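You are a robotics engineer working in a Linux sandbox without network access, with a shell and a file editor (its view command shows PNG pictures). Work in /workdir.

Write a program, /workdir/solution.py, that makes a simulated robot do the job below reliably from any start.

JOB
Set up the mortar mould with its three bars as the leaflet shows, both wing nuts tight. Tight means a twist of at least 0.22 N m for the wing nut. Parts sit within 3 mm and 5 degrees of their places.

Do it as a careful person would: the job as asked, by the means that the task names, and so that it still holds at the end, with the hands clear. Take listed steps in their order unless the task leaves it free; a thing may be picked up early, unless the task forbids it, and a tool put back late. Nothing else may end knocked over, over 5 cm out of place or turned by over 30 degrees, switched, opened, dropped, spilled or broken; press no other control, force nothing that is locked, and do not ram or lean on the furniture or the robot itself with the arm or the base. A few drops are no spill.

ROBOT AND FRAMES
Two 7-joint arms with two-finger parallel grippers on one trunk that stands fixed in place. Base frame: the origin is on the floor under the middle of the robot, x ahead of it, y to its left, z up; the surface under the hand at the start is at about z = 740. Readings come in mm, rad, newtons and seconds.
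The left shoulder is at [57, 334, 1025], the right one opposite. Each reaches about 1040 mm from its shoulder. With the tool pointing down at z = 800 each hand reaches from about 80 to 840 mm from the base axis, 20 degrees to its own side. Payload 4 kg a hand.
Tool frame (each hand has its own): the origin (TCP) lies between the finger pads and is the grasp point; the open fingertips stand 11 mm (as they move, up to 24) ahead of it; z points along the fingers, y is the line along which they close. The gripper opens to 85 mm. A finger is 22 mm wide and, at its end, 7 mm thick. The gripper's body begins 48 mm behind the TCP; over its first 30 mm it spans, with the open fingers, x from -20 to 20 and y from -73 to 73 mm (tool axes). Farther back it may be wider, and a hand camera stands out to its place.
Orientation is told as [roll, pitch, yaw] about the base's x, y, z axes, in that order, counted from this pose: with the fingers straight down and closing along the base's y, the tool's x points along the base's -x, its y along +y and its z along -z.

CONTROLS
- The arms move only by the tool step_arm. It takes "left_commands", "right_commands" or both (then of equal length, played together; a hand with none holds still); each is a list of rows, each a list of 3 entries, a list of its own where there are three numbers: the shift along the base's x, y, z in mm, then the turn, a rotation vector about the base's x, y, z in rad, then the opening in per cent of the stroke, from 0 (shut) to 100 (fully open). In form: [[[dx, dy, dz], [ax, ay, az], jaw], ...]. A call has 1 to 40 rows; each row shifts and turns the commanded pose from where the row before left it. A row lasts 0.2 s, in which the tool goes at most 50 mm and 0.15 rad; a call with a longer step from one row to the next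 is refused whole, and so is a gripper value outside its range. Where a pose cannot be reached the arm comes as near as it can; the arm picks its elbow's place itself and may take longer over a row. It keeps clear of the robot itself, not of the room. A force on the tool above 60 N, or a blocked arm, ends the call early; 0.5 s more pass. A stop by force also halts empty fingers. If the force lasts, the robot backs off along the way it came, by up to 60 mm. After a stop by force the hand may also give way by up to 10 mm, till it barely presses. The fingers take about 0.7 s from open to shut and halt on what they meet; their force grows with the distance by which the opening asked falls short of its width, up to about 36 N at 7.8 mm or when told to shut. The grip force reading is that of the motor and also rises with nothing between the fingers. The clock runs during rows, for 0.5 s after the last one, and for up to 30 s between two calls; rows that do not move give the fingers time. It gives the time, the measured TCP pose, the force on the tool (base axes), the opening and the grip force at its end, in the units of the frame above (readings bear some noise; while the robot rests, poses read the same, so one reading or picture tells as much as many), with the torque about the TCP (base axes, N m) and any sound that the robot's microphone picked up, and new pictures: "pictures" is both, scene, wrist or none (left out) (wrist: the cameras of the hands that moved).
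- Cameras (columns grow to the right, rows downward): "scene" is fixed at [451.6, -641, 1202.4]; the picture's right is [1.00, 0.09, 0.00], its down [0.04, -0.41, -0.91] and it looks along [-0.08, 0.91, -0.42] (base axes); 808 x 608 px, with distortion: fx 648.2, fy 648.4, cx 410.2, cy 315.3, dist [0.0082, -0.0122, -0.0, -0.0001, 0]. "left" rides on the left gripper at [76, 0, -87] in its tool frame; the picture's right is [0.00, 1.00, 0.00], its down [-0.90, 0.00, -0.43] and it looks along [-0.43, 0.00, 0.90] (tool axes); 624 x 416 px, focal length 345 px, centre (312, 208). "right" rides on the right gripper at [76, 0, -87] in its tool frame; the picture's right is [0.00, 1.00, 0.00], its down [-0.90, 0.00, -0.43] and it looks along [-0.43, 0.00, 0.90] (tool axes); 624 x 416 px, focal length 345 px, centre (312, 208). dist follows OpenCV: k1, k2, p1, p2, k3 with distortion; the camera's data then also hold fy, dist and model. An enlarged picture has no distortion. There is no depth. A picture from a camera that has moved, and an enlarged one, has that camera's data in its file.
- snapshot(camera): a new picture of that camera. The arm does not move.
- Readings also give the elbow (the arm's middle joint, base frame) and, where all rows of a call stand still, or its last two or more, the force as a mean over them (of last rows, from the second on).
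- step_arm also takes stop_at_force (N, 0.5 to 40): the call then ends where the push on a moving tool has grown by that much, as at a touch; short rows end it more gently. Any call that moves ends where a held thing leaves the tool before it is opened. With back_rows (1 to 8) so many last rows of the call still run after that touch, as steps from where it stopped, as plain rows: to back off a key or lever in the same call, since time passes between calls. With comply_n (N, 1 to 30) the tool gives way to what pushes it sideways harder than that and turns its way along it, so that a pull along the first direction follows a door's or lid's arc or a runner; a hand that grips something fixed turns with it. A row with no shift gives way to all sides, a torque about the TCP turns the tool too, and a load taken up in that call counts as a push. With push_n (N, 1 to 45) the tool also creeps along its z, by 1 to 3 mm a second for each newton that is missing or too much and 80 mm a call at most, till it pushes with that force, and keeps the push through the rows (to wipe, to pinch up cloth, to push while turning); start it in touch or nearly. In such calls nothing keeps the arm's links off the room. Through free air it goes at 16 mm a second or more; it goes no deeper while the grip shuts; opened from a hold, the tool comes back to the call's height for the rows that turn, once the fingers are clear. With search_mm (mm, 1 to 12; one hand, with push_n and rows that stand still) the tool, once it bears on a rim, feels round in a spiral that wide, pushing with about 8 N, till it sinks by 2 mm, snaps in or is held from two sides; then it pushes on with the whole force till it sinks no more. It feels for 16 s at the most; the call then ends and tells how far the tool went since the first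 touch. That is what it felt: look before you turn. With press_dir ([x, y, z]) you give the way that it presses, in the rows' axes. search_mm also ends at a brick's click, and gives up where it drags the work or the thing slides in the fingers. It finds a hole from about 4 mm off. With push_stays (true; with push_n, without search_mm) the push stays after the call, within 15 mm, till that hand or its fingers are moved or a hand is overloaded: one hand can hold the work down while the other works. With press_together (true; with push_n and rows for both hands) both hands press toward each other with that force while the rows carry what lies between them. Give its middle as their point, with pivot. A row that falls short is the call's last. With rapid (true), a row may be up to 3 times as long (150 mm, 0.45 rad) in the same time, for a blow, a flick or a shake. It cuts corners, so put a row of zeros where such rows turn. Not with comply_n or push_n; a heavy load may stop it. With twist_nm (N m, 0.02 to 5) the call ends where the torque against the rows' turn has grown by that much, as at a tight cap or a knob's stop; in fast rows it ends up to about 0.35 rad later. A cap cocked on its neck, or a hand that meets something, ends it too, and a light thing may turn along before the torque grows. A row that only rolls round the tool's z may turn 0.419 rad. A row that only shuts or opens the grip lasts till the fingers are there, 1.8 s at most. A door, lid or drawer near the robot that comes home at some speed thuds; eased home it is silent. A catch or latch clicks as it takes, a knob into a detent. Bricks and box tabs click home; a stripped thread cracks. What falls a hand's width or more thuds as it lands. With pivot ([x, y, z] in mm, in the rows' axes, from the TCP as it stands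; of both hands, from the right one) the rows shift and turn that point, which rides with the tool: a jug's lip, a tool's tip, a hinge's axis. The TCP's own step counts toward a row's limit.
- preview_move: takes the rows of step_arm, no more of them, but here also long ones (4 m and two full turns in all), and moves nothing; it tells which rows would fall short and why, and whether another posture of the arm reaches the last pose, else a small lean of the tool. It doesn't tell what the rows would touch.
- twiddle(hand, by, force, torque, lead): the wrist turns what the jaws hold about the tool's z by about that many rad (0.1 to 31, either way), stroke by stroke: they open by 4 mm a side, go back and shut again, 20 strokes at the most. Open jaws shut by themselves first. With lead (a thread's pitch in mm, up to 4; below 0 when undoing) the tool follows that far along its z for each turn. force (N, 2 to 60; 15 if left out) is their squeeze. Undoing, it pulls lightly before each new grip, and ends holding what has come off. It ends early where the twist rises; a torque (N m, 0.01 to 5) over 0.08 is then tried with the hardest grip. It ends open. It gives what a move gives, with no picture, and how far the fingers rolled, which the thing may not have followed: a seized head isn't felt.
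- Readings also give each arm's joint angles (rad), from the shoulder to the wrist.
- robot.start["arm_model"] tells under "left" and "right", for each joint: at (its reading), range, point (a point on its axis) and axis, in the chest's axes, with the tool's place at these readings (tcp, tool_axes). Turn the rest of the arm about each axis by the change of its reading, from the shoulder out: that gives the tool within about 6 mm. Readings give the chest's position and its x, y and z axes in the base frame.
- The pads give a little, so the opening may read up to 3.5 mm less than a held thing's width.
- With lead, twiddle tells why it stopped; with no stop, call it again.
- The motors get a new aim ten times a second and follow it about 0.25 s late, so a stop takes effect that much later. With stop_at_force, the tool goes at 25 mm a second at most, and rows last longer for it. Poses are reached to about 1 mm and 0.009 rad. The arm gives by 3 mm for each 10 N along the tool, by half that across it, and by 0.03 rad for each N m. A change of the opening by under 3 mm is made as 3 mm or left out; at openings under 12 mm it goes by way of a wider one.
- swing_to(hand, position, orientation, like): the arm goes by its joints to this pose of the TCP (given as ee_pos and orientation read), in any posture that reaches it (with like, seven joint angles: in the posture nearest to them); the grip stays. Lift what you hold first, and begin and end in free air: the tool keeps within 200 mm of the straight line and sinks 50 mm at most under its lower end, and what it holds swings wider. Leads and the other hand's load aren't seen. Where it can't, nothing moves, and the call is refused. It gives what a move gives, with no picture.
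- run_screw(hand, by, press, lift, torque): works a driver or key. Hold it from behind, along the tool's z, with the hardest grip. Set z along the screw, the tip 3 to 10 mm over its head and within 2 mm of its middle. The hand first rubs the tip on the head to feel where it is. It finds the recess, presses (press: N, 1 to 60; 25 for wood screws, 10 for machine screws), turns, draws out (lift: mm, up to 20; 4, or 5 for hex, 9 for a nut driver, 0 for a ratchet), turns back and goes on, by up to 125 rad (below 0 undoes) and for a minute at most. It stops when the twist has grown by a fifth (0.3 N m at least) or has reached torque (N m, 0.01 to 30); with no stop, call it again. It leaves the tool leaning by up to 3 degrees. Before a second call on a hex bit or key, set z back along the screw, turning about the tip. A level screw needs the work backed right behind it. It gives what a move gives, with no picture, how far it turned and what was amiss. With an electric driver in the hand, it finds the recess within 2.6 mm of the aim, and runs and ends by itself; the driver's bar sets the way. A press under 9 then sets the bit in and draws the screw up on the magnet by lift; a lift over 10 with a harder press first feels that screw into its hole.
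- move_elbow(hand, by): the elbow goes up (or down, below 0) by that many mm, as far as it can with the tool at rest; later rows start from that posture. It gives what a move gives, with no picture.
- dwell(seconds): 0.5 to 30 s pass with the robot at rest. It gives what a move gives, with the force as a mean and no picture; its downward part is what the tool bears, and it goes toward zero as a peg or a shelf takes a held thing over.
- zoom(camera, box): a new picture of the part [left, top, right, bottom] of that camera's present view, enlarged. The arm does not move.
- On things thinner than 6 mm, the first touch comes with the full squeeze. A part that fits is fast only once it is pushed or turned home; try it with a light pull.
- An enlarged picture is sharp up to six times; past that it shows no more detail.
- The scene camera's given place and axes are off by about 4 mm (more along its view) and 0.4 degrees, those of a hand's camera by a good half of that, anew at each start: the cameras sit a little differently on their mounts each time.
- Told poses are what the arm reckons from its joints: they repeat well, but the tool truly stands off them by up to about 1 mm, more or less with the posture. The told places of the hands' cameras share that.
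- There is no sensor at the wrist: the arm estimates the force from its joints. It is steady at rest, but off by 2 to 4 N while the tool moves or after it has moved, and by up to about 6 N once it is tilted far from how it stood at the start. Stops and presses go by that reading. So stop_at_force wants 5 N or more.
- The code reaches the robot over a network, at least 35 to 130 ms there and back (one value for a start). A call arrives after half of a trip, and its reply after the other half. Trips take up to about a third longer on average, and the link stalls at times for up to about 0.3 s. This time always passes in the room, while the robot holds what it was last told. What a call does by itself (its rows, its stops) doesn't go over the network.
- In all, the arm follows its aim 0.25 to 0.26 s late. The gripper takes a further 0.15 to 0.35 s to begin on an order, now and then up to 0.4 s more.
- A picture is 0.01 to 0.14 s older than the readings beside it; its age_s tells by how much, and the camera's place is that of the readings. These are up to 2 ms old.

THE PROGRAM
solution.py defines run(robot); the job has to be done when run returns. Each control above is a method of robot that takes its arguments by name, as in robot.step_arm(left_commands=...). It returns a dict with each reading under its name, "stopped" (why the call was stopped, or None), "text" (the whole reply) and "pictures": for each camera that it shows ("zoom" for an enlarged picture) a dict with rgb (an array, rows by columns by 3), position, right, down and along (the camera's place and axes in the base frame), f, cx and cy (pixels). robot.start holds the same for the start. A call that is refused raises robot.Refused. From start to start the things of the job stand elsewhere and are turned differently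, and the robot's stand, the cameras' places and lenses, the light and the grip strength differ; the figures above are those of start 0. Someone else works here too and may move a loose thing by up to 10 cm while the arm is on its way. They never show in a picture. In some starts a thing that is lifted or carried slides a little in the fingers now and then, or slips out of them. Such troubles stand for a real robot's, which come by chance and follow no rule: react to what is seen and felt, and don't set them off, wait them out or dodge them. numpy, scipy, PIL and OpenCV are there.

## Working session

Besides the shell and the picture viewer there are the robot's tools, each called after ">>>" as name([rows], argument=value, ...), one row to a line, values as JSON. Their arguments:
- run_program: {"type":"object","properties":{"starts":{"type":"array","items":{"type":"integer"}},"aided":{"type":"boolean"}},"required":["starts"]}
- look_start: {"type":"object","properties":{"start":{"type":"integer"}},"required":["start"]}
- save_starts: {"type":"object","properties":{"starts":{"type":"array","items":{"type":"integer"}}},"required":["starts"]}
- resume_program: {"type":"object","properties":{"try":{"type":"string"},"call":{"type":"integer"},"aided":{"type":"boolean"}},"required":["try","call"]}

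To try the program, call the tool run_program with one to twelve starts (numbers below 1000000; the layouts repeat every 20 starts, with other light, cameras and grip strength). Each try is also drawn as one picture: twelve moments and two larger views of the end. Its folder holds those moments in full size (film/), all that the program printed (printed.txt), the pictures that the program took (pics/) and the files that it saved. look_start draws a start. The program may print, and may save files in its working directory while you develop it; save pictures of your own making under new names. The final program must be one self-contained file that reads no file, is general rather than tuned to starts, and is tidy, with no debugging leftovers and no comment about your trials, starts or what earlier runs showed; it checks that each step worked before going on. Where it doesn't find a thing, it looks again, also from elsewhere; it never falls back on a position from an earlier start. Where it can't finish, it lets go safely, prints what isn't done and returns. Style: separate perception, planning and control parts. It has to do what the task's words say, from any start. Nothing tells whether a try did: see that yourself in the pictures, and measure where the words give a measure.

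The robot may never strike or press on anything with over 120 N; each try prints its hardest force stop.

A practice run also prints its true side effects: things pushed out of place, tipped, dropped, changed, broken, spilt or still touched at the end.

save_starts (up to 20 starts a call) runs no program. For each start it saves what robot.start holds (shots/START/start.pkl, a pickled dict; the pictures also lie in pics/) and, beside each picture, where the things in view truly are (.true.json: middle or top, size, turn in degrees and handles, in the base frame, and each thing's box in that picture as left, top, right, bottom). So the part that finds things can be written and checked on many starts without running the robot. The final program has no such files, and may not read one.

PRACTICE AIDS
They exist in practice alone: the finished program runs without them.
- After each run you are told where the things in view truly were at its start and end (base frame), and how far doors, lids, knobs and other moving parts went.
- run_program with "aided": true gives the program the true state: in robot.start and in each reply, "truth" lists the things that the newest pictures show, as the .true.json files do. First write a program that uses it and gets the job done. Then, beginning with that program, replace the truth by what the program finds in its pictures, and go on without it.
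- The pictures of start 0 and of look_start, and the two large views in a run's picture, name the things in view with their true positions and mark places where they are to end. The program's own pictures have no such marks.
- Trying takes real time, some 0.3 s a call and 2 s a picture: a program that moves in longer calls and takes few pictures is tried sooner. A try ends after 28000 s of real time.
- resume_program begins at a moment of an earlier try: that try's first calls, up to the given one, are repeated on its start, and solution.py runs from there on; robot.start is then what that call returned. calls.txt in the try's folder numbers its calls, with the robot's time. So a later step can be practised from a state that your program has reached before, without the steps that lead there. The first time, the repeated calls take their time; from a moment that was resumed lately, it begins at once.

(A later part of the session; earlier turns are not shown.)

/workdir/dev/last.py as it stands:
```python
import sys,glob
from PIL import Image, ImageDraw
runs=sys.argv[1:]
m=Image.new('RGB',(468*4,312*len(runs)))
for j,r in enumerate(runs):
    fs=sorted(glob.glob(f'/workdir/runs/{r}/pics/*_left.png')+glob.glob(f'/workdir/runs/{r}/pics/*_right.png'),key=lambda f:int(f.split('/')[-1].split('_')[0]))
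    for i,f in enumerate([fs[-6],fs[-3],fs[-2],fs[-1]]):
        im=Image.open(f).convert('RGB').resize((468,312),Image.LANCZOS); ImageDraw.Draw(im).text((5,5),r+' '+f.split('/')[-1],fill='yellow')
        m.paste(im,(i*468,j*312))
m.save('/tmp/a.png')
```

```bash
cd /workdir && cat src/70_job.py
```

```text
# ======================================================================================
# Control: the job
# ======================================================================================

STATIONS = {
    "left": [(400, 100, 90), (400, 310, 90), (400, 520, 90), (570, 560, 270), (570, 350, 270),
             (570, 140, 270)],
    "right": [(400, -330, 90), (400, -110, 90), (570, -70, 270), (570, -280, 270)],
}
ROUNDS = [(0, 0, 0), (70, -90, 90), (130, -30, 0), (0, -50, -90)]
SURVEY_HEIGHT = 1040.0
PARKED = {"left": level(420, 520, SURVEY_HEIGHT, np.pi) @ DOWN, "right": level(320, -440, SURVEY_HEIGHT, np.pi) @ DOWN}
TRIES = 14
RUN_DOWN, TIGHT = 9.2 * np.pi, 0.38
PROBES = [(0, 0), (0, 0), (1, 0), (-1, 0), (0, 1), (0, -1)]


class Job:
    def __init__(self, robot):
        self.arms = {side: Arm(robot, side) for side in ("left", "right")}
        self.reaches = {side: arm.reach for side, arm in self.arms.items()}
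        self.bench = Bench()
        self.measurer = None

    # ---- moving about

    def room(self, *without):
        bench = self.bench
        things = [thing for thing in bench.things + bench.lost if thing.frame is not None and thing not in without]
        return Room(things, bench.table, bench.left_edge + 40, bench.spots)

    def travel(self, arm, goal):
        """Takes the hand to the goal, with the other one out of its way."""
        for other in self.arms.values():
            parked = other.reach.eased(PARKED[other.side])
            if other is not arm and distance(other.aim, parked) > 50:
                self.go(other, parked)
        self.go(arm, goal)

    def go(self, arm, goal):
        load = arm.load.shape.solids_at(inverse(arm.hold)) if arm.load else ()
        opening = max(arm.opening, arm.jaw * FULL_OPENING / 100)
        poses = route(arm.reach, arm.aim, goal, arm.joints[6], self.room(arm.load), opening, load)
        if poses is None:
            raise Setback(f"the {arm.side} arm has no free way")
        for stage in np.array_split(poses, 1 + len(poses) // 12):
            arm.move(*stage)
            arm.keep_elbow_up()

    def hover(self, arm, tool, height):
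        """Takes the open hand to the lowest free pose that is at least height above the given one."""
        room = self.room()
        for up in range(height, 400, 15):
            goal = arm.reach.eased(raised(tool, up))
            if room.clearance(goal, FULL_OPENING) > 14:
                arm.set_jaws(FULL_OPENING)
                return self.travel(arm, goal)
        raise Setback(f"the {arm.side} hand has no room")

    # ---- finding things

    def survey(self, dx=0, dy=0, dyaw=0):
        """Pictures of the whole table from above."""
        views = []
        for side, stations in STATIONS.items():
            arm = self.arms[side]
            arm.set_jaws(FULL_OPENING)
            own = []
            for x, y, yaw in stations:
                self.travel(arm, arm.reach.eased(level(x + dx, y + dy, SURVEY_HEIGHT, (yaw + dyaw) * DEG) @ DOWN))
                own.append(arm.look())
                if not len(self.bench.spots):
                    arm.camera.wood = wood_colour(own)
                    self.bench.note_edge(own[-1])
                    for reach in self.reaches.values():
                        reach.leftmost = self.bench.left_edge - 110
            if not len(self.bench.spots):
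                mount_from_pads(own)
            views += own
        return views

    def look_round(self, place, radius):
        """Searches the table round a place, from three sides; the hand leans toward a far one."""
        arm = min(self.arms.values(), key=lambda arm: np.linalg.norm(place - arm.reach.shoulder))
        way = (place - arm.reach.shoulder) * (1, 1, 0)
        lean = turn(np.clip((np.linalg.norm(way) - 700) / 400, 0, 0.7) * np.cross(unit(way), Z))
        tools = [shift(*place[:2], self.bench.table) @ lean @ level(0, 0, 190, yaw * DEG) @ DOWN
                 for yaw in range(0, 360, 30)]
        views = []
        for roll in (-2.0, 0.0, 2.0):
            self.hover(arm, min(tools, key=lambda tool: abs(arm.reach.roll(tool) - roll)), 0)
            views.append(arm.look())
        self.bench.search(views, (place[:2] - radius, place[:2] + radius))

    def find(self, shapes):
        """Looks for what is lost, first where it was, until no thing of these shapes is missing."""
        def missing():
            return [thing.name for thing in bench.lost if thing.shape in shapes]

        bench = self.bench
        for thing in list(bench.lost):
            if thing in bench.lost and thing.frame is not None:
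                self.look_round(thing.middle(), 160)
        for offsets in ROUNDS:
            if not missing():
                return
            views = self.survey(*offsets)
            if not len(bench.spots):
                bench.map_table(views)
            bench.revise(views, WORK_AREA)
            for place in bench.hints(views) if missing() else ():
                if missing():
                    self.look_round(place, 70)
        if missing():
            raise Setback(f"the {missing()[0]} is not to be seen", TRIES // 2)

    def measure_mould(self, view, marks, spread=NEARBY):
        if not self.bench.follow_mould(marks, view, spread):
            raise Setback("the mould is not where it was")

    def measure_hold(self, arm, view):
        if not self.bench.follow_load(arm.load, arm.tool @ inverse(arm.hold), view):
            raise Setback(f"the {arm.load.name} is not seen between the fingers")
        arm.hold = inverse(arm.load.frame) @ arm.tool

    # ---- taking up and setting down

    def plan(self, things, rung):
        plans = [plan_transfer(self.reaches, thing, self.room(thing), *rung) for thing in things]
        return min(filter(None, plans), key=lambda plan: plan.cost, default=None)

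    def rehearse(self, arm, plan):
        """Makes sure, before anything is gripped, that the arm can go the whole way."""
        start, end = plan.frame @ plan.grip.hold, plan.end @ plan.grip.hold
        way = [raised(start, plan.thing.lift()), raised(end, plan.entry)]
        across = route(arm.reach, *way, arm.joints[6], self.room(plan.thing), plan.grip.width,
                       plan.thing.shape.solids_at(inverse(plan.grip.hold)))
        if across is None or not arm.can_follow([start, way[0], *across, end]):
            arm.reach.troubles.append(end)
            raise Setback(f"the {arm.side} arm cannot go that way with the {plan.thing.name}")

    def pick(self, plan):
        """Takes a thing up; gives the pose that it is to end in. Until it is held, the grip counts as a
        trouble, so that the next try prefers another."""
        arm, thing, grip = self.arms[plan.side], plan.thing, plan.grip
        thing.frame = plan.frame
        arm.reach.troubles.append(thing.frame @ grip.hold)
        self.hover(arm, thing.frame @ grip.hold, 70)
        self.rehearse(arm, plan)
        for height in (Room([thing]).overhead(thing.frame @ grip.hold), 0):
            if (not self.bench.follow(thing, arm.look()) or angle_between(plan.frame, thing.frame) > 0.45
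                    or self.room(thing).clearance(thing.frame @ grip.hold, grip.opening) < -1.0):
                arm.reach.troubles.pop()
                raise Setback(f"the {thing.name} is not where it was")
            arm.grip = grip
            arm.set_jaws(grip.opening)
            if not arm.move(raised(thing.frame @ grip.hold, height), pace=5, stop_at_force=10):
                self.bench.forget(thing)
                raise Setback(f"the hand met something on its way down to the {thing.name}")
        arm.work_jaws(0)
        if thing.shape is NUT and arm.opening < grip.width - 20:
            plan = rolled_on(plan)
            thing.frame, arm.grip = plan.frame, plan.grip
        if not arm.holding():
            self.bench.forget(thing)
            raise Setback(f"the fingers missed the {thing.name}")
        arm.reach.troubles.pop()
        lift = thing.lift()
        off_centre = (inverse(arm.tool) @ thing.frame @ arm.grip.hold)[1, 3]
        arm.load, arm.origin = thing, Thing(thing.shape, thing.frame, thing.holder, thing.seat)
        arm.hold = inverse(thing.frame) @ arm.tool @ shift(y=off_centre)
        thing.holder = thing.seat = None
        arm.move(raised(arm.aim, lift), pace=8)
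        return plan.end

    def let_go(self, arm):
        """Opens the fingers and draws them up and away."""
        arm.load = None
        arm.work_jaws(arm.grip.release)
        arm.move(raised(arm.aim, self.room().overhead(arm.aim)), pace=15)
        arm.set_jaws(FULL_OPENING)
        arm.move(arm.reach.eased(raised(arm.aim, 40)))

    def set_down(self, arm, goal):
        """Leaves the load as goal (a Thing) says."""
        entry = goal.lift()
        self.travel(arm, raised(goal.frame, entry + 5) @ arm.hold)
        for height in (entry - 8, 0):
            self.bench.follow_load(arm.load, arm.tool @ inverse(arm.hold), arm.look())
            arm.hold = inverse(arm.load.frame) @ arm.tool
            if not arm.move(raised(goal.frame, height) @ arm.hold, pace=2, stop_at_force=7):
                break
        if goal.holder and (arm.tool - goal.frame @ arm.hold)[2, 3] > 5:
            arm.feel_in(4)
        self.bench.put(arm.load, goal.frame, goal.holder, goal.seat)
        self.let_go(arm)

    def drag(self, thing):
        """Draws a thing that cannot be gripped into the open, by pressing on it with shut fingers."""
        plan = plan_drag(self.reaches, thing, self.room(thing))
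        if plan is None:
            self.bench.forget(thing)
            raise Setback(f"the {thing.name} cannot be gripped where it lies")
        side, tool, move = plan
        arm = self.arms[side]
        self.hover(arm, tool, 50)
        if not self.bench.follow(thing, arm.look()):
            raise Setback(f"the {thing.name} is not where it was")
        self.bench.forget(thing)
        arm.work_jaws(0)
        arm.move(raised(tool, 10), pace=5, stop_at_force=10)
        arm.move(raised(arm.aim, -14), pace=2, stop_at_force=6)
        arm.move(pose(move) @ arm.aim, pace=5, push_n=10, press_dir=[0, 0, -1])
        thing.frame, arm.aim = pose(move) @ thing.frame, arm.tool
        arm.move(raised(arm.aim, 30))

    def next_move(self, things, ladder):
        """A transfer of one of the things to a place on the ladder's last rung from which the first
        can be reached, rung by rung. A rung is its places, the height of entry and the grips to use."""
        while plan := self.plan(things, ladder[-1]):
            if len(ladder) == 1 or any(self.next_move([Thing(plan.thing.shape, plan.end)], ladder[:rungs])
                                       for rungs in range(1, len(ladder))):
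                return plan
            ladder[-1][0].pop(plan.goal)
        return None

    def rearrange(self, things, seats):
        """Moves one of the things so that it is a step nearer to the seats (the ladder's first rung)."""
        shape, ladder = things[0].shape, [seats]
        as_it_lies = squared(shape, shape.laid(things[0].frame))
        for rest, grips_on in [*((rest, any_grips) for rest in RESTS[shape]), (as_it_lies, scant_grips)]:
            ladder.append((self.room().resting_places(shape, rest, things[0].middle()), 20, grips_on))
            if plan := self.next_move(things, ladder):
                return self.set_down(self.arms[plan.side], Thing(shape, self.pick(plan)))
        self.drag(things[0])

    def free_hands(self):
        """Puts back what is still held, draws the hands up and parks them."""
        for arm in self.arms.values():
            if (load := arm.load) and arm.holding():
                self.set_down(arm, arm.origin)
                if load.holder:  # It may have stuck askew in there.
                    self.bench.forget(load)
            if arm.load:
                arm.load.frame = arm.tool @ inverse(arm.hold)
                self.bench.forget(arm.load)
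            if arm.jaw < 100:
                self.let_go(arm)
            if arm.aim[2, 3] < SURVEY_HEIGHT - 40:
                with suppress(Setback):
                    arm.move(arm.reach.eased(raised(arm.aim, SURVEY_HEIGHT - arm.aim[2, 3])))
        for side in ("right", "left"):
            arm = self.arms[side]
            with suppress(Setback):
                arm.swing(arm.reach.eased(PARKED[side]))

    # ---- building in

    def fetch(self, step):
        """Picks up a part for the step so that it can be built in; gives the arm and the seat."""
        bench = self.bench
        for _ in range(6):
            self.find((BASE, step.shape))
            parts = bench.next_up(step.shape)
            goals = [raised(bench.base.frame @ seat, step.entry - step.depth) for seat in step.seats]
            seats = (goals, step.depth + 20, building_grips)
            if plan := self.plan(parts, seats):
                arm = self.arms[plan.side]
                if self.measurer is not arm:
                    self.hover(arm, plan.end @ plan.grip.hold, 70)
                    self.measure_mould(arm.look(), KIT)
                    self.measurer = arm
                self.pick(plan)
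                return arm, step.seats[plan.goal]
            self.rearrange(parts, seats)
        raise Setback(f"no hand can bring the {step.shape.name} to its place")

    def insert(self, arm, step, seat):
        """Lowers the load into the seat, as far as the fingers have room to go along."""
        def above(height, spot=(0, 0)):
            return raised(self.bench.base.frame @ shift(*spot) @ seat, height) @ arm.hold

        def height():
            return arm.tool[2, 3] - above(0)[2, 3]

        arm.load.holder, arm.load.seat = self.bench.base, seat
        self.travel(arm, above(step.entry + 18, step.vantage))
        room, low = self.room(arm.load), step.entry - step.depth
        while low > 0 and room.clearance(above(low - 1), arm.grip.release) > 2.5:
            low -= 1
        for probe in PROBES:
            for spot in (step.vantage, probe):
                view = arm.look()
                self.measure_hold(arm, view)
                self.measure_mould(view, step.marks, NEARBY / 2)
                arm.trim(above(step.entry + 3, spot))
            arm.aim = above(step.entry + 3, probe)
            arm.move(above(low or -2, probe), pace=2, stop_at_force=8)
            if height() > step.entry - 4:
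                arm.feel_in(2)
            short, beyond = step.entry - 4 > height() > step.entry - step.depth + 3, low and height() < low - 1
            if short or beyond:
                arm.move(raised(arm.aim, low - height()), pace=2, stop_at_force=20)
            if height() < step.entry - step.depth + 3:
                return
            arm.move(above(step.entry + 4, probe), above(step.entry + 4, step.vantage), pace=5)
        raise Setback(f"the {step.shape.name} does not go in")

    def inspect(self, part, marks, sides=()):
        """How far the part stands above its seat, as seen from above or from so far to its sides."""
        arm, views = self.measurer, []
        tool = min((part.frame @ grip.hold for grip in GRIPS[part.shape] if not grip.cost),
                   key=lambda tool: abs(arm.reach.roll(tool)))
        for side in sides or (0,):
            if side or distance(arm.aim, part.frame) > 200:
                self.hover(arm, tool @ shift(y=side), 70)
            views.append(arm.look())
            self.measure_mould(views[-1], marks)
        height = self.bench.above_seat(part, views)
        if height is None:
            raise Setback(f"the {part.name} is not in its place")
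        return height

    def build_in(self, step):
        bench = self.bench
        self.find((BASE, step.shape))
        part, placed = bench.seated(step.shape, step.seats[0]), False
        if part is None:
            arm, seat = self.fetch(step)
            part, placed = arm.load, True
            self.insert(arm, step, seat)
            bench.put(part, bench.base.frame @ seat, bench.base, seat)
            self.let_go(arm)
        height = self.inspect(part, step.marks, step.sides)
        if height > step.slack:
            bench.put(part, part.frame)
            raise Setback(f"the {part.name} stands {height:.0f} mm above its seat")
        if part.shape is NUT and placed:
            self.screw(self.measurer, part, RUN_DOWN, np.pi)

    def screw(self, arm, nut, angle, piece):
        """Turns a nut on by its boss, a piece at a time, until it is tight or the angle is done.

        The twist is what the hand feels at the end of a piece, less what it feels once it is open.
        """
        arm.grip = GRIPS[NUT][0]
        aligned = raised(self.bench.base.frame @ nut.seat, 1) @ arm.grip.hold
        start = plan_strokes(arm.reach, self.room(nut), aligned)
        stroke, turned, twist = (yaw_of(start) - yaw_of(aligned)) % np.pi, 0.0, 0.0
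        self.hover(arm, start @ turn(stroke * Z), 40)
        arm.set_jaws(CLEAR_OF_WINGS)
        if not arm.move(start @ turn(stroke * Z), pace=5, stop_at_force=10):
            raise Setback("the hand met something on its way down to the wing nut")
        while turned < angle and twist < TIGHT:
            if stroke > np.pi - 0.2:
                arm.roll(-np.pi)
                arm.keep_elbow_up()
                stroke -= np.pi
                arm.trim(start @ turn(stroke * Z))
            arm.work_jaws(0)
            if not arm.holding():
                self.bench.refute(nut)
                raise Setback("the fingers missed the wing nut")
            before, push = yaw_of(arm.aim), {"push_n": 5} if piece > 1 and turned < np.pi else {}
            if not arm.roll(min(piece, np.pi - stroke), piece / 16, twist_nm=TIGHT - 0.03, **push):
                arm.roll(0.05)
            step = wrap(before - yaw_of(arm.aim) - 1) + 1
            twist = arm.moment[2]
            arm.work_jaws(CLEAR_OF_WINGS)
            twist -= arm.moment[2]
            stroke, turned = stroke + step, turned + step
        self.let_go(arm)
        return twist

    def tighten(self):
        """Both nuts are nearly down by now; one tightened alone would lever the far end up."""
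        self.find((BASE, NUT))
        for step in STEPS:
            if step.shape is NUT and not self.bench.seated(NUT, step.seats[0]):
                self.build_in(step)
        nuts = sorted(self.bench.mould((NUT,)), key=lambda nut: distance(nut.frame, self.measurer.aim))
        for nut in nuts + nuts[:1]:
            self.inspect(nut, (BASE, FRAME, GUIDE))
            if self.screw(self.measurer, nut, 2 * RUN_DOWN, np.pi / 4) < TIGHT:
                raise Setback("a wing nut does not come tight")
        for nut in nuts:
            if self.inspect(nut, (BASE, FRAME, GUIDE)) > 3:
                raise Setback("a wing nut is stuck above the guide")

    # ---- the whole job

    def tasks(self):
        tasks = [(step.title, partial(self.build_in, step)) for step in STEPS]
        tasks.insert(-len(BAR_HOLES), ("both wing nuts tight", self.tighten))
        return tasks

    def carry_out(self, title, task):
        tries = 0
        while tries < TRIES:
            try:
                if tries or not self.bench.things:
                    self.free_hands()
                task()
                return True
            except Setback as setback:
                print(f"Setback with {title}: {setback}.")
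                tries += setback.tries
        return False

    def withdraw(self):
        for _ in range(3):
            try:
                return self.free_hands()
            except Setback as setback:
                print(f"Setback with clearing the hands: {setback}.")
```

```bash
cd /workdir && wc -l runs/045_start41/calls.txt && tail -260 runs/045_start41/calls.txt | cut -c1-170 | head -60; ls runs/045_start41 | head
```

```text
693 runs/045_start41/calls.txt
434 906.7 s step_arm
435 911.2 s step_arm
436 915.0 s step_arm
437 915.1 s snapshot
438 916.6 s step_arm
439 916.7 s snapshot
440 918.0 s step_arm
441 920.3 s step_arm
442 922.0 s step_arm
443 923.4 s step_arm
444 925.1 s step_arm
445 925.2 s snapshot
446 930.0 s step_arm
447 933.8 s step_arm
448 936.4 s step_arm
449 938.2 s step_arm
450 939.6 s step_arm
451 941.6 s step_arm
452 944.7 s step_arm
453 946.9 s move_elbow
454 948.1 s step_arm
455 949.9 s step_arm
456 955.2 s step_arm
457 957.6 s step_arm
458 960.7 s step_arm
459 963.0 s move_elbow
460 964.2 s step_arm
461 966.0 s step_arm
462 969.8 s step_arm
463 971.6 s step_arm
464 974.7 s step_arm
465 977.1 s move_elbow
466 978.8 s step_arm
467 982.9 s step_arm
468 983.7 s step_arm
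469 985.5 s step_arm
470 987.3 s step_arm
471 989.7 s step_arm
472 991.3 s step_arm
473 994.3 s step_arm
474 996.6 s move_elbow
475 998.4 s step_arm
476 1002.3 s step_arm
477 1004.1 s step_arm
478 1007.0 s step_arm
479 1009.5 s move_elbow
480 1011.5 s step_arm
481 1018.4 s step_arm
482 1021.0 s step_arm
483 1024.0 s step_arm
484 1026.4 s move_elbow
485 1028.2 s step_arm
486 1032.1 s step_arm
487 1033.9 s step_arm
488 1036.9 s step_arm
489 1039.3 s move_elbow
490 1040.5 s step_arm
491 1042.3 s step_arm
492 1048.5 s step_arm
493 1050.3 s step_arm
calls.txt
film
film.png
pics
printed.txt
solution.py
```

```bash
cd /workdir && python3 dev/last.py 045_start41 045_start43 045_start47
```

```text
(no output)
```

View /tmp/a.png

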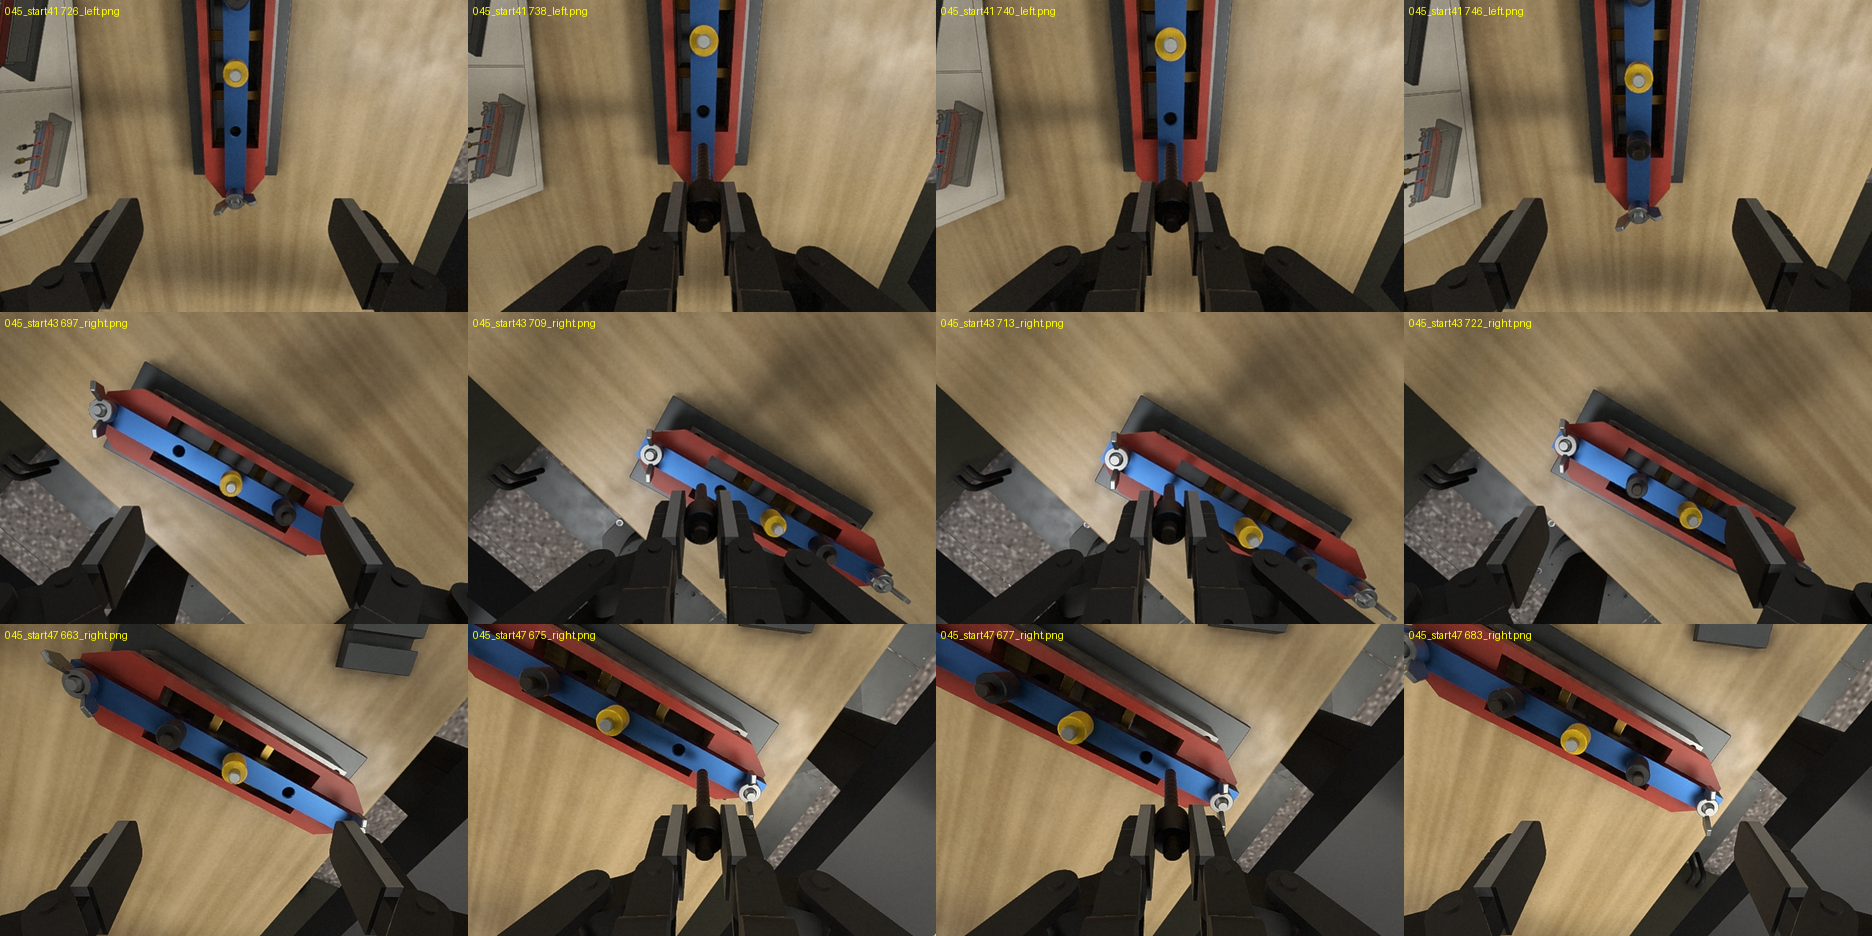

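View /workdir/runs/045_start41/film.png

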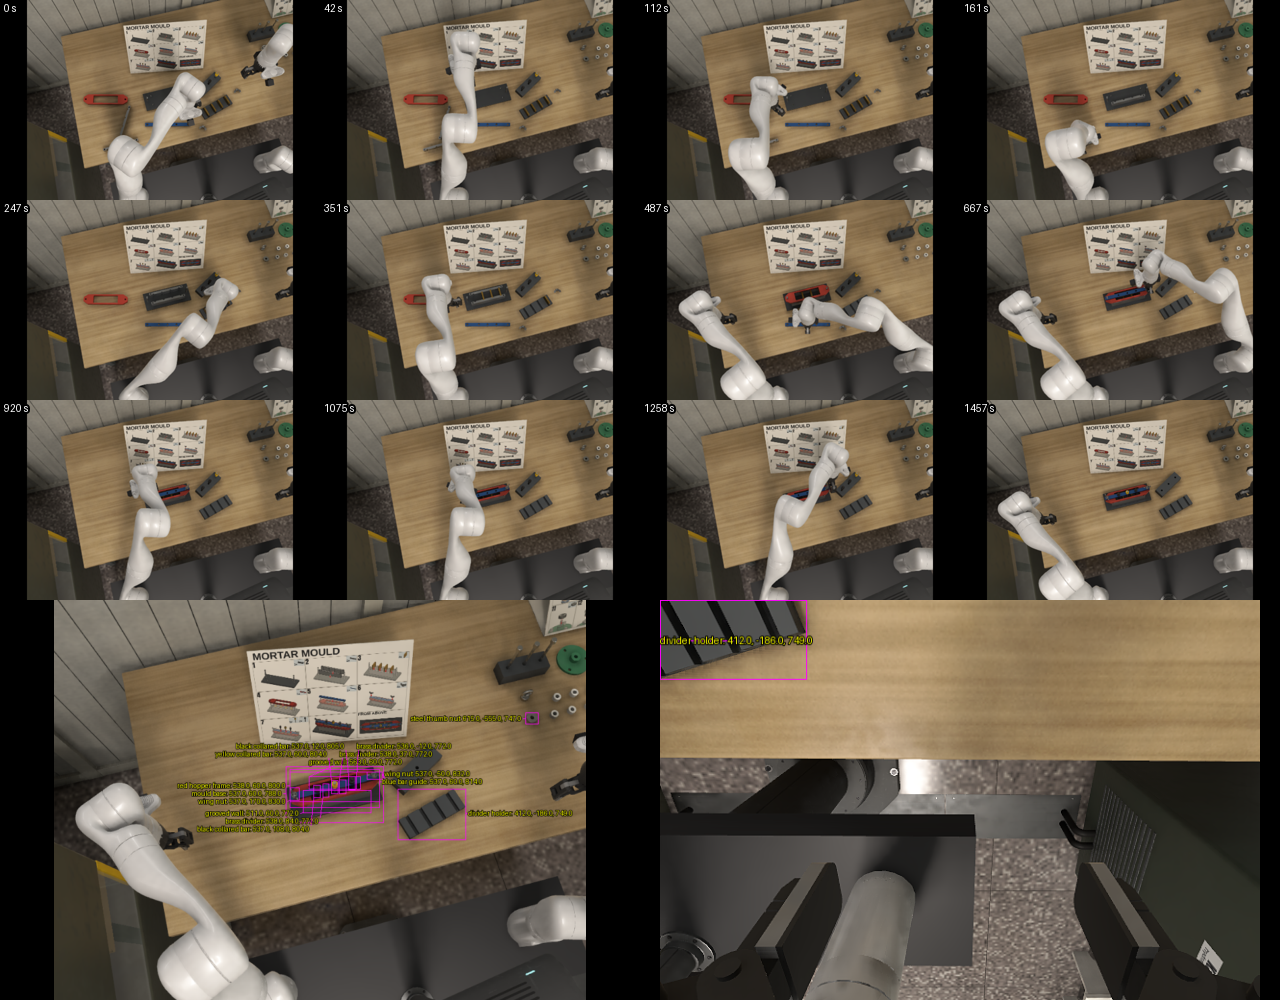

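```bash
cd /workdir && awk '{printf "%s:%s:%s ", $1,$2,substr($4,1,4)} END{print ""}' runs/045_start41/calls.txt | tr ' ' '\n' | sed -n 385,660p | tr '\n' ' '; echo; cat dev/harness.py; cat devsol
```

```text
385:804.2:snap 386:823.4:step 387:826.8:step 388:826.9:prev 389:827.0:snap 390:829.9:step 391:830.0:snap 392:832.5:step 393:834.3:step 394:835.7:step 395:838.5:step 396:838.6:snap 397:841.1:step 398:841.2:snap 399:843.1:step 400:844.7:step 401:846.1:step 402:847.3:step 403:850.0:step 404:850.1:prev 405:850.2:snap 406:853.1:step 407:853.2:snap 408:855.7:step 409:857.5:step 410:858.9:step 411:862.4:step 412:865.5:step 413:866.9:move 414:866.9:snap 415:869.2:step 416:869.3:snap 417:871.2:step 418:872.8:step 419:874.2:step 420:875.4:step 421:879.6:step 422:884.2:step 423:888.4:step 424:890.1:move 425:890.2:snap 426:894.0:step 427:897.9:step 428:898.1:prev 429:898.2:snap 430:901.0:step 431:901.1:snap 432:903.7:step 433:905.3:step 434:906.7:step 435:911.2:step 436:915.0:step 437:915.1:snap 438:916.6:step 439:916.7:snap 440:918.0:step 441:920.3:step 442:922.0:step 443:923.4:step 444:925.1:step 445:925.2:snap 446:930.0:step 447:933.8:step 448:936.4:step 449:938.2:step 450:939.6:step 451:941.6:step 452:944.7:step 453:946.9:move 454:948.1:step 455:949.9:step 456:955.2:step 457:957.6:step 458:960.7:step 459:963.0:move 460:964.2:step 461:966.0:step 462:969.8:step 463:971.6:step 464:974.7:step 465:977.1:move 466:978.8:step 467:982.9:step 468:983.7:step 469:985.5:step 470:987.3:step 471:989.7:step 472:991.3:step 473:994.3:step 474:996.6:move 475:998.4:step 476:1002.3:step 477:1004.1:step 478:1007.0:step 479:1009.5:move 480:1011.5:step 481:1018.4:step 482:1021.0:step 483:1024.0:step 484:1026.4:move 485:1028.2:step 486:1032.1:step 487:1033.9:step 488:1036.9:step 489:1039.3:move 490:1040.5:step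 491:1042.3:step 492:1048.5:step 493:1050.3:step 494:1053.3:step 495:1055.7:move 496:1056.9:step 497:1058.1:step 498:1059.3:step 499:1061.0:step 500:1064.8:step 501:1066.6:step 502:1069.8:step 503:1072.3:move 504:1073.5:step 505:1075.2:step 506:1079.1:step 507:1080.9:step 508:1083.9:step 509:1086.3:move 510:1087.5:step 511:1088.7:step 512:1089.9:step 513:1091.9:step 514:1095.7:step 515:1097.5:step 516:1099.2:step 517:1100.5:step 518:1102.2:step 519:1102.3:snap 520:1107.2:step 521:1111.0:step 522:1113.6:step 523:1115.4:step 524:1119.6:step 525:1121.2:step 526:1123.0:step 527:1126.8:step 528:1128.6:step 529:1130.4:step 530:1134.2:step 531:1135.8:step 532:1137.8:step 533:1141.6:step 534:1143.3:step 535:1146.5:step 536:1148.8:move 537:1150.0:step 538:1151.2:step 539:1153.2:step 540:1157.4:step 541:1159.4:step 542:1161.2:step 543:1166.2:step 544:1168.0:step 545:1169.8:step 546:1176.3:step 547:1178.1:step 548:1179.9:step 549:1183.7:step 550:1185.5:step 551:1188.5:step 552:1191.0:move 553:1192.2:step 554:1193.3:step 555:1194.5:step 556:1196.5:step 557:1199.0:step 558:1199.8:step 559:1201.6:step 560:1203.6:step 561:1204.6:step 562:1205.4:step 563:1207.2:step 564:1209.0:step 565:1210.2:step 566:1211.0:step 567:1212.6:step 568:1214.4:step 569:1217.3:step 570:1218.0:step 571:1219.8:step 572:1221.7:step 573:1222.7:step 574:1223.5:step 575:1225.1:step 576:1226.9:step 577:1228.0:step 578:1228.8:step 579:1230.4:step 580:1232.2:step 581:1233.2:step 582:1234.0:step 583:1235.6:step 584:1237.5:step 585:1238.5:step 586:1239.2:step 587:1240.8:step 588:1242.8:step 589:1243.9:step 590:1244.7:step 591:1246.5:step 592:1248.1:step 593:1249.5:step 594:1251.2:step 595:1254.6:step 596:1257.6:step 597:1257.7:snap 598:1261.8:step 599:1264.4:step 600:1266.2:step 601:1270.4:step 602:1272.0:step 603:1273.8:step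 604:1275.2:step 605:1276.9:step 606:1280.1:step 607:1280.2:snap 608:1284.2:step 609:1287.6:step 610:1290.2:step 611:1292.0:step 612:1295.2:step 613:1296.0:step 614:1297.8:step 615:1299.5:step 616:1300.9:step 617:1302.6:step 618:1302.7:snap 619:1306.0:step 620:1306.1:snap 621:1312.6:step 622:1316.0:step 623:1320.2:step 624:1323.3:step 625:1323.4:snap 626:1326.7:step 627:1326.8:prev 628:1326.9:snap 629:1329.8:step 630:1329.8:snap 631:1332.3:step 632:1333.9:step 633:1336.1:step 634:1338.6:step 635:1340.8:step 636:1340.9:snap 637:1342.4:step 638:1342.5:snap 639:1344.2:step 640:1345.4:step 641:1352.8:step 642:1354.8:step 643:1356.2:step 644:1357.9:step 645:1358.0:snap 646:1363.7:step 647:1367.9:step 648:1368.2:prev 649:1368.3:snap 650:1371.0:step 651:1371.0:snap 652:1373.3:step 653:1374.9:step 654:1377.1:step 655:1382.1:step 656:1386.7:step 657:1386.8:snap 658:1388.3:step 659:1388.4:snap 660:1389.9:step 
exec(open('/workdir/dev/load.py').read())
import traceback,functools
LOG=open('log.txt','a');STATE={'calls':0,'t':0,'n':0,'depth':0,'keep':True}
def fmt(a):
    if isinstance(a,(float,np.floating)):return '%.2f'%a
    if isinstance(a,(Thing,Shape)):return a.name
    if isinstance(a,Arm):return a.side[0].upper()
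    if isinstance(a,Step):return a.title
    if isinstance(a,np.ndarray) and a.shape==(4,4):return P(a)
    if isinstance(a,Grip):return 'grip'+P(a.hold)
    if isinstance(a,(list,tuple)) and a and isinstance(a[0],(Thing,Shape)):return '/'.join(x.name for x in a)
    return str(a)
def log(*a):print('%d %.0fs'%(STATE['calls'],STATE['t']),*map(fmt,a),file=LOG,flush=True)
def print_(*a,**k):
    if not k:log('PRINT',*a)
    _print(*a,**k)
import builtins;_print=builtins.print;print=print_
_fit=fit
def fit(shape,frame,views,*a,**k):
    f=_fit(shape,frame,views,*a,**k)
    if len(views)<=2 and shape.name!='pads' and not(len(a) and a[0] is ON_STUD and f.support<.68):
        fr=sys._getframe(1)
        while fr.f_code.co_name in('<genexpr>','fit_either_way','fit_over_seat','best_of','fitted'):fr=fr.f_back
        others=k.get('others',a[1] if len(a)>1 else ())
        STATE['n']+=1
        log('  #%d'%STATE['n'],fr.f_code.co_name,shape.name,'sup %.2f n%d'%(f.support,f.seen),np.round(six(inverse(frame)@f.frame),1))
        if STATE['keep']:
            os.makedirs('dbg',exist_ok=True)
            cv2.imwrite('dbg/%03d.jpg'%STATE['n'],draw(views[0],[Trace(views[0],shape,f.frame,others).search(2)],1.5),[1,80])
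            pickle.dump(dict(call=STATE['calls'],view={**pack(views[0]),'rgb':None,'png':cv2.imencode('.png',views[0].rgb.astype(np.uint8))[1]},shape=shape.name,frame=frame,result=f.frame,others=[(s.corners.astype('f4'),s.planes.astype('f4')) for s in others]),open('dbg/%03d.pkl'%STATE['n'],'wb'))
    return f
def wrap_method(cls,name,before=None,after=None):
    f=getattr(cls,name)
    def g(self,*a,**k):
        if before:before(self,*a,**k)
        t=time.process_time();out=f(self,*a,**k);STATE['dt']=time.process_time()-t
        if after:after(out,self,*a,**k)
        return out
    setattr(cls,name,g)
def state(arm):return 'F%s M%s op%.1f q7 %.2f'%(np.round(STATE['last'][arm.side+'_ft_force'],1),np.round(arm.moment,2),arm.opening,arm.joints[6])
def keep_views(bench,views,area):
    STATE['rev']=STATE.get('rev',0)+1
    pickle.dump(dict(views=[pack(v) for v in views],area=area,bench=dump_bench(bench),truth=STATE.get('truth')),open('revise%d.pkl'%STATE['rev'],'wb'))
    log('revise%d'%STATE['rev'],'edge',bench.left_edge,len(views),'views; lost',[t.name for t in bench.lost] if len(bench.lost)<9 else 'all')
_accept=Bench.accept
def accept(self,s,views,*a):
    s=list(s);before=list(self.lost);so=self.solids();s2=[(m*colour_match(x,views,so),x) for m,x in s];_accept(self,s,views,*a);s=sorted(s2,key=lambda p:-p[0])
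    got=[t for t in before if t not in self.lost];used=[any(x.frame is t.frame for t in got) for m,x in s]
    if s:log('  accept','; '.join('%s %.2f %s'%(x.name,m,P(x.frame) if len(before)<5 else '') for (m,x),u in zip(s,used) if u),'| rejected',' '.join('%s %.2f'%(x.name,m) for (m,x) in [p for p,u in zip(s,used) if not u][:3]))
Bench.accept=accept
wrap_method(Bench,'revise',keep_views,lambda o,b,v,a:len(v)>3 and log('  revised in %.0fs; lost'%STATE['dt'],[t.name for t in b.lost]))
wrap_method(Bench,'search',None,lambda o,b,*a:log('  searched in %.0fs; lost'%STATE['dt'],[t.name for t in b.lost]))
wrap_method(Bench,'hints',None,lambda o,b,*a:log('  hints in %.0fs'%STATE['dt'],*np.round(o)))
wrap_method(Bench,'above_seat',None,lambda o,b,t,*a:log('  above_seat',t,o))
wrap_method(Job,'plan',None,lambda o,j,*a:log('plan %.1fs'%STATE['dt'],*((o.thing,o.side,o.cost,o.grip,o.goal) if o else ('none',a[0]))))
wrap_method(Job,'pick',None,lambda o,j,p:log('picked',state(j.arms[p.side])))
wrap_method(Job,'drag',lambda j,t:log('drag',t,t.frame),lambda o,j,t:log('dragged to',t.frame))
wrap_method(Job,'set_down',None,lambda o,j,arm,g:log('set down',g,g.frame))
wrap_method(Job,'insert',None,lambda o,j,arm,step,seat:log('inserted',np.round(six(inverse(j.bench.base.frame@seat)@arm.tool@inverse(arm.hold)),1),state(arm)))
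wrap_method(Job,'screw',lambda j,*a:STATE.update(c0=STATE['calls']),lambda o,j,arm,*a:log('  screwed: twist %.2f in %d calls'%(o,STATE['calls']-STATE['c0'])))
DROP={'first':0,'again':0,'rng':None,'done':0}
_go=Job.go
def go(self,arm,goal):
    rng=DROP['rng']
    if arm.load and rng and DROP['done']<2 and rng.random()<(DROP['again'] if DROP['done'] else DROP['first']):
        DROP['done']+=1
        poses=route(arm.reach,arm.aim,goal,arm.joints[6],self.room(arm.load),arm.opening,arm.load.shape.solids_at(inverse(arm.hold)))
        rows=arm.rows(poses+[goal]*3);k=int(rng.integers(0,len(rows)-2)) if rng.random()>DROP.get('late',0) else int(rng.integers(max(0,len(rows)-14),len(rows)-3))
        arm.set_jaws(arm.grip.width+14);rows=rows[:k]+[[m,s,arm.jaw] for m,s,_ in rows[k:k+3]]
        log('DROP',arm.load,'at row',k)
        arm.play(rows);raise Setback('injected drop went unnoticed')
    _go(self,arm,goal)
Job.go=go
class Proxy:
    def __init__(s,r):s.r=r;s.start=r.start;s.Refused=r.Refused
    def __getattr__(s,n):
        f=getattr(s.r,n)
        def g(**k):
            STATE['calls']+=1;out=f(**k);STATE['t']=out.get('time',STATE['t']);STATE['last']=out
            if out.get('truth'):STATE['truth']=out['truth']
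            side='left' if 'left_commands' in k else 'right'
            if out.get('stopped') or 'out of reach' in out.get('text',''):log('  !',n,out.get('stopped'),[l for l in out['text'].split('\n') if 'reach' in l],out.get(side+'_ee_pos'),out.get(side+'_ft_force'),'reach' in out['text'] and out.get(side+'_joint angles'))
            if 'search_mm' in k:log('  search',[l for l in out['text'].split('\n') if not l.startswith(('left','right','chest','time'))],out[side+'_ee_pos'])
            if n=='preview_move' and 'short' in out['text']:log('  preview',out['text'])
            STATE['elbow']=max(STATE.get('elbow',0),out.get('left_elbow',[0,0])[1])
            heard=[l for l in out.get('text','').split('\n') if 'sound' in l or 'heard' in l]
            if heard:log('  ~',heard)
            return out
        return g
def save(job,tag):
    d=dict(calls=STATE['calls'],start={k:v for k,v in job.start.items() if k!='truth'},bench=dump_bench(job.bench),measurer=job.measurer and job.measurer.side,
      arms={s:dict(aim=a.aim,jaw=a.jaw,lens=a.camera.lens,wood=a.camera.wood) for s,a in job.arms.items()})
    d['start']['pictures']={c:{k:v for k,v in p.items() if k!='rgb'} for c,p in d['start']['pictures'].items()}
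    pickle.dump(d,open(f'ck_{tag}.pkl','wb'))
def begin(robot,ck=None):
    r=Proxy(robot)
    if ck is None:
        job=Job(r);job.start=r.start;return job
    d=pickle.load(open(ck,'rb'));r.start=d['start'];job=Job(r);job.start=r.start;STATE['calls']=d['calls']
    job.bench=load_bench(d['bench']);job.measurer=job.arms.get(d['measurer']);job.reaches['left'].leftmost=job.reaches['right'].leftmost=job.bench.left_edge-110
    for s,a in job.arms.items():
        x=d['arms'][s];a.aim,a.jaw,a.camera.lens,a.camera.wood=x['aim'],x['jaw'],x['lens'],x['wood']
        a.rest(1)
    return job
def with_drops(robot,salt,first=.7,again=.2,late=0):
    DROP.update(first=first,again=again,late=late,rng=np.random.default_rng([salt,int(robot.start['pictures']['left']['rgb'].sum())]))
def dev_run(robot,ck=None,first=0,last=99,prepare=None):
    try:
        job=begin(robot,ck);steps=job.tasks()[first:last]
        if prepare:prepare(job)
        while steps:
            DROP['done']=0;save(job,first);log('==',first,steps[0][0]);first+=1
            if not job.carry_out(*steps[0]):break
            steps.pop(0)
        job.withdraw()
        print("Not done: " + "; ".join(t for t,_ in steps) if steps else "The mould is set up.")
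        log('cpu',time.process_time(),'elbow y',STATE['elbow'],'edge',job.bench.left_edge)
    except Exception:log(traceback.format_exc());_print('CRASH')
#!/bin/bash
cd /workdir; printf "exec(open('/workdir/dev/harness.py').read())\ndef run(robot):\n    %s\n" "${1:-dev_run(robot)}" > solution.py; cat solution.py
```

```bash
cd /workdir && cat src/60_arm.py; grep -n "NUT" src/25_models.py src/40_bench.py src/50_planning.py | cut -c1-200
```

```text
# ======================================================================================
# Control: one arm with its gripper and camera
# ======================================================================================

ROW_SHIFT, ROW_TURN, ROLL_TURN, MOST_ROWS = 40.0, 0.14, 0.4, 40
USUAL_POSTURE = [0.0, 0.4, 0.0, 1.5, 0.0, 1.3, 0.0]


class Setback(Exception):
    """A step did not work out; it may be tried again. tries is how many of the step's this uses up."""

    def __init__(self, reason, tries=1):
        super().__init__(reason)
        self.tries = tries


class Arm:
    def __init__(self, robot, side):
        self.robot, self.side = robot, side
        self.reach = Reach(robot.start, side)
        self.read(robot.start)
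        self.aim, self.jaw = self.tool, 100.0
        self.load = self.grip = self.hold = self.origin = None
        picture = robot.start["pictures"][side]
        axes = np.column_stack([picture[key] for key in ("right", "down", "along")])
        told = pose(picture["position"], Rotation.from_matrix(axes).as_matrix())
        self.camera = Camera(inverse(self.tool) @ told)

    def read(self, reply):
        value = lambda name: reply[f"{self.side}_{name}"]
        axes = Rotation.from_euler("xyz", value("orientation")).as_matrix()
        self.tool = pose(value("ee_pos"), axes) @ DOWN
        self.joints, self.elbow = np.array(value("joint angles")), np.array(value("elbow"))
        self.opening, self.moment = value("opening"), np.array(value("moment"))
        self.stopped, self.text = reply["stopped"], reply["text"]

    def call(self, control, **arguments):
        try:
            self.read(getattr(self.robot, control)(**arguments))
        except self.robot.Refused as refusal:
            raise Setback(f"the {self.side} arm refused: {refusal}") from None

    def swing(self, goal):
        """Goes by the joints, and ends with the elbow up."""
        angles = Rotation.from_matrix((goal @ inverse(DOWN))[:3, :3]).as_euler("xyz")
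        self.call("swing_to", hand=self.side, position=place_of(goal).tolist(), orientation=angles.tolist(),
                  like=USUAL_POSTURE)
        self.aim = self.tool

    def keep_elbow_up(self):
        """The elbow drifts outward as the arm works, and would come near what stands beside it."""
        sag = self.reach.sag(self.tool, self.elbow)
        if sag > 20:
            self.call("move_elbow", hand=self.side, by=float(sag - 3))

    def rows(self, poses, pace=ROW_SHIFT, swing=ROW_TURN):
        rows, last = [], self.aim
        for goal in poses:
            move, spin = goal[:3, 3] - last[:3, 3], turn_between(last, goal)
            count = max(1, int(np.ceil(max(np.linalg.norm(move) / pace,
                                           np.linalg.norm(spin) / swing) - 1e-6)))
            rows += [[(move / count).tolist(), (spin / count).tolist(), self.jaw]] * count
            last = goal
        return rows

    def play(self, rows, **options):
        """Runs the rows. Tells whether they ran to their end, and not to a touch or twist asked for."""
        for first in range(0, len(rows), MOST_ROWS):
            part = rows[first:first + MOST_ROWS]
            self.call("step_arm", **{f"{self.side}_commands": part}, **options)
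            short, dropped = "out of reach" in self.text, self.load and not self.holding()
            if short:
                self.reach.troubles.append(self.tool)
            if self.stopped or short or dropped:
                self.aim = self.tool
                if dropped or short or not {"stop_at_force", "twist_nm", "search_mm"} & set(options):
                    reason = f"the {self.load.name} slipped out" if dropped else self.stopped or "out of reach"
                    raise Setback(f"the {self.side} arm stopped: {reason}")
                return False
            for move, spin, _ in part:
                self.aim = pose(self.aim[:3, 3] + move, (turn(spin) @ self.aim)[:3, :3])
        return True

    def can_follow(self, poses):
        """Whether the arm could go through the poses from where it is; nothing moves."""
        rows = self.rows(poses[::-1 - len(poses) // MOST_ROWS][::-1], np.inf, np.pi)
        with suppress(self.robot.Refused):
            return "fall short" not in self.robot.preview_move(**{f"{self.side}_commands": rows})["text"]
        return True

    def holding(self):
        return abs(self.opening - self.grip.width + 1.0) < 4.0 and "left the tool" not in (self.stopped or "")

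    def move(self, *poses, pace=ROW_SHIFT, swing=ROW_TURN, **options):
        """Goes through the poses and waits at the last one until the arm has settled."""
        return self.play(self.rows([*poses, poses[-1], poses[-1]], pace, swing), **options)

    def trim(self, goal):
        """Moves until the measured pose is as near to the goal as the arm's steps allow."""
        for _ in range(3):
            if (np.abs(goal[:3, 3] - self.tool[:3, 3]).max() < 0.6
                    and np.abs(turn_between(self.tool, goal)).max() < 0.006):
                break
            self.aim = self.tool
            self.move(goal, pace=10)

    def rest(self, rows=2, **options):
        return self.play([[[0, 0, 0], [0, 0, 0], self.jaw]] * rows, **options)

    def feel_in(self, radius):
        """Feels for the hole round the spot where the load bears, and lowers it in."""
        self.rest(3, push_n=8, search_mm=radius, press_dir=[0, 0, -1])
        self.aim = self.tool

    def set_jaws(self, opening):
        self.jaw = float(np.clip(100 * opening / FULL_OPENING, 0, 100))

    def work_jaws(self, opening):
        self.set_jaws(opening)
        self.rest(3)

    def roll(self, angle, pace=ROLL_TURN, **options):
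        """Turns about the tool's z, clockwise as seen from behind."""
        count = int(np.ceil(abs(angle) / pace))
        return self.play([[[0, 0, 0], (self.aim[:3, 2] * angle / count).tolist(), self.jaw]] * count, **options)

    def look(self):
        picture = self.robot.snapshot(camera=self.side)["pictures"][self.side]
        return View(picture, self.tool, self.camera, self.opening)
src/25_models.py:80:BASE, WALL, FRAME, GUIDE, NUT = base_shape(), wall_shape(), frame_shape(), guide_shape(), nut_shape()
src/40_bench.py:9:LYING_NUT = shift(0, 10.6, BOSS_RADIUS) @ ON_SIDE
src/40_bench.py:35:    Stance(NUT, GREY, 9.0, 2 * np.pi, LYING_NUT, 2.0),
src/40_bench.py:38:COLOURS = {WALL: ("grey", "wood"), NUT: GREY, BLACK_BAR: GREY, YELLOW_BAR: ("yellow", "brass"), DIVIDER: BRASS,
src/40_bench.py:41:KIT = [BASE, RACK, HOLDER, FRAME, GUIDE, YELLOW_BAR] + [WALL, NUT, BLACK_BAR] * 2 + [DIVIDER] * 4
src/40_bench.py:98:    if shape is not NUT or abs(frame[2, 2]) > 0.7:
src/40_bench.py:105:    angles = {WALL: [180], NUT: [-20, -10, 10, 20]}.get(shape, [])
src/40_bench.py:348:        if part.shape is NUT:
src/40_bench.py:356:        if found.support < (0.58 if part.shape is NUT else 0.42):  # A bare stud looks half like a nut.
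src/40_bench.py:360:        if part.shape is NUT:
src/50_planning.py:191:    NUT: top_grips(2 * BOSS_RADIUS, 8, 3, (0, 180), tilts=(0,), spare=14.0),
src/50_planning.py:213:    NUT: [Pinch((0, 0, 18), X, 39.6), Pinch((0, 0, 6), Y, 2 * BOSS_RADIUS),
src/50_planning.py:225:    NUT: [pose(), LYING_NUT],
src/50_planning.py:407:    + [Step("a wing nut on its stud", NUT, seats_at(x, GUIDE_TOP, 12), (BASE, FRAME, GUIDE), 16, 9.5, slack=9.5)
```

```bash
cd /workdir && cat > solution.py <<'EOF'
import numpy as np
def run(robot):
    def show(tag,r):
        print(tag,'z %.1f'%r['left_ee_pos'][2],np.round(r['left_ee_pos'][:2],1),'yaw %.3f'%r['left_orientation'][2],'M',r['left_moment'],'F',r['left_ft_force'],'op',r['left_opening'],r['stopped'])
    show('start',robot.start)
    def roll(a,n,jaw=0,**k):
        return robot.step_arm(left_commands=[[[0,0,0],[0,0,-a/n],jaw]]*n,**k)
    for i in range(8):
        r=roll(np.pi/16,4,twist_nm=0.5);show('roll',r)
        if r['stopped']:break
    r=robot.step_arm(left_commands=[[[0,0,0],[0,0,0],55]]*3,pictures='wrist');show('open',r)
    for t in r.get('truth',[]):
        if any(w in t.get('name','') for w in('nut','guide','frame')):print(t)
EOF
```

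```text
(no output)
```

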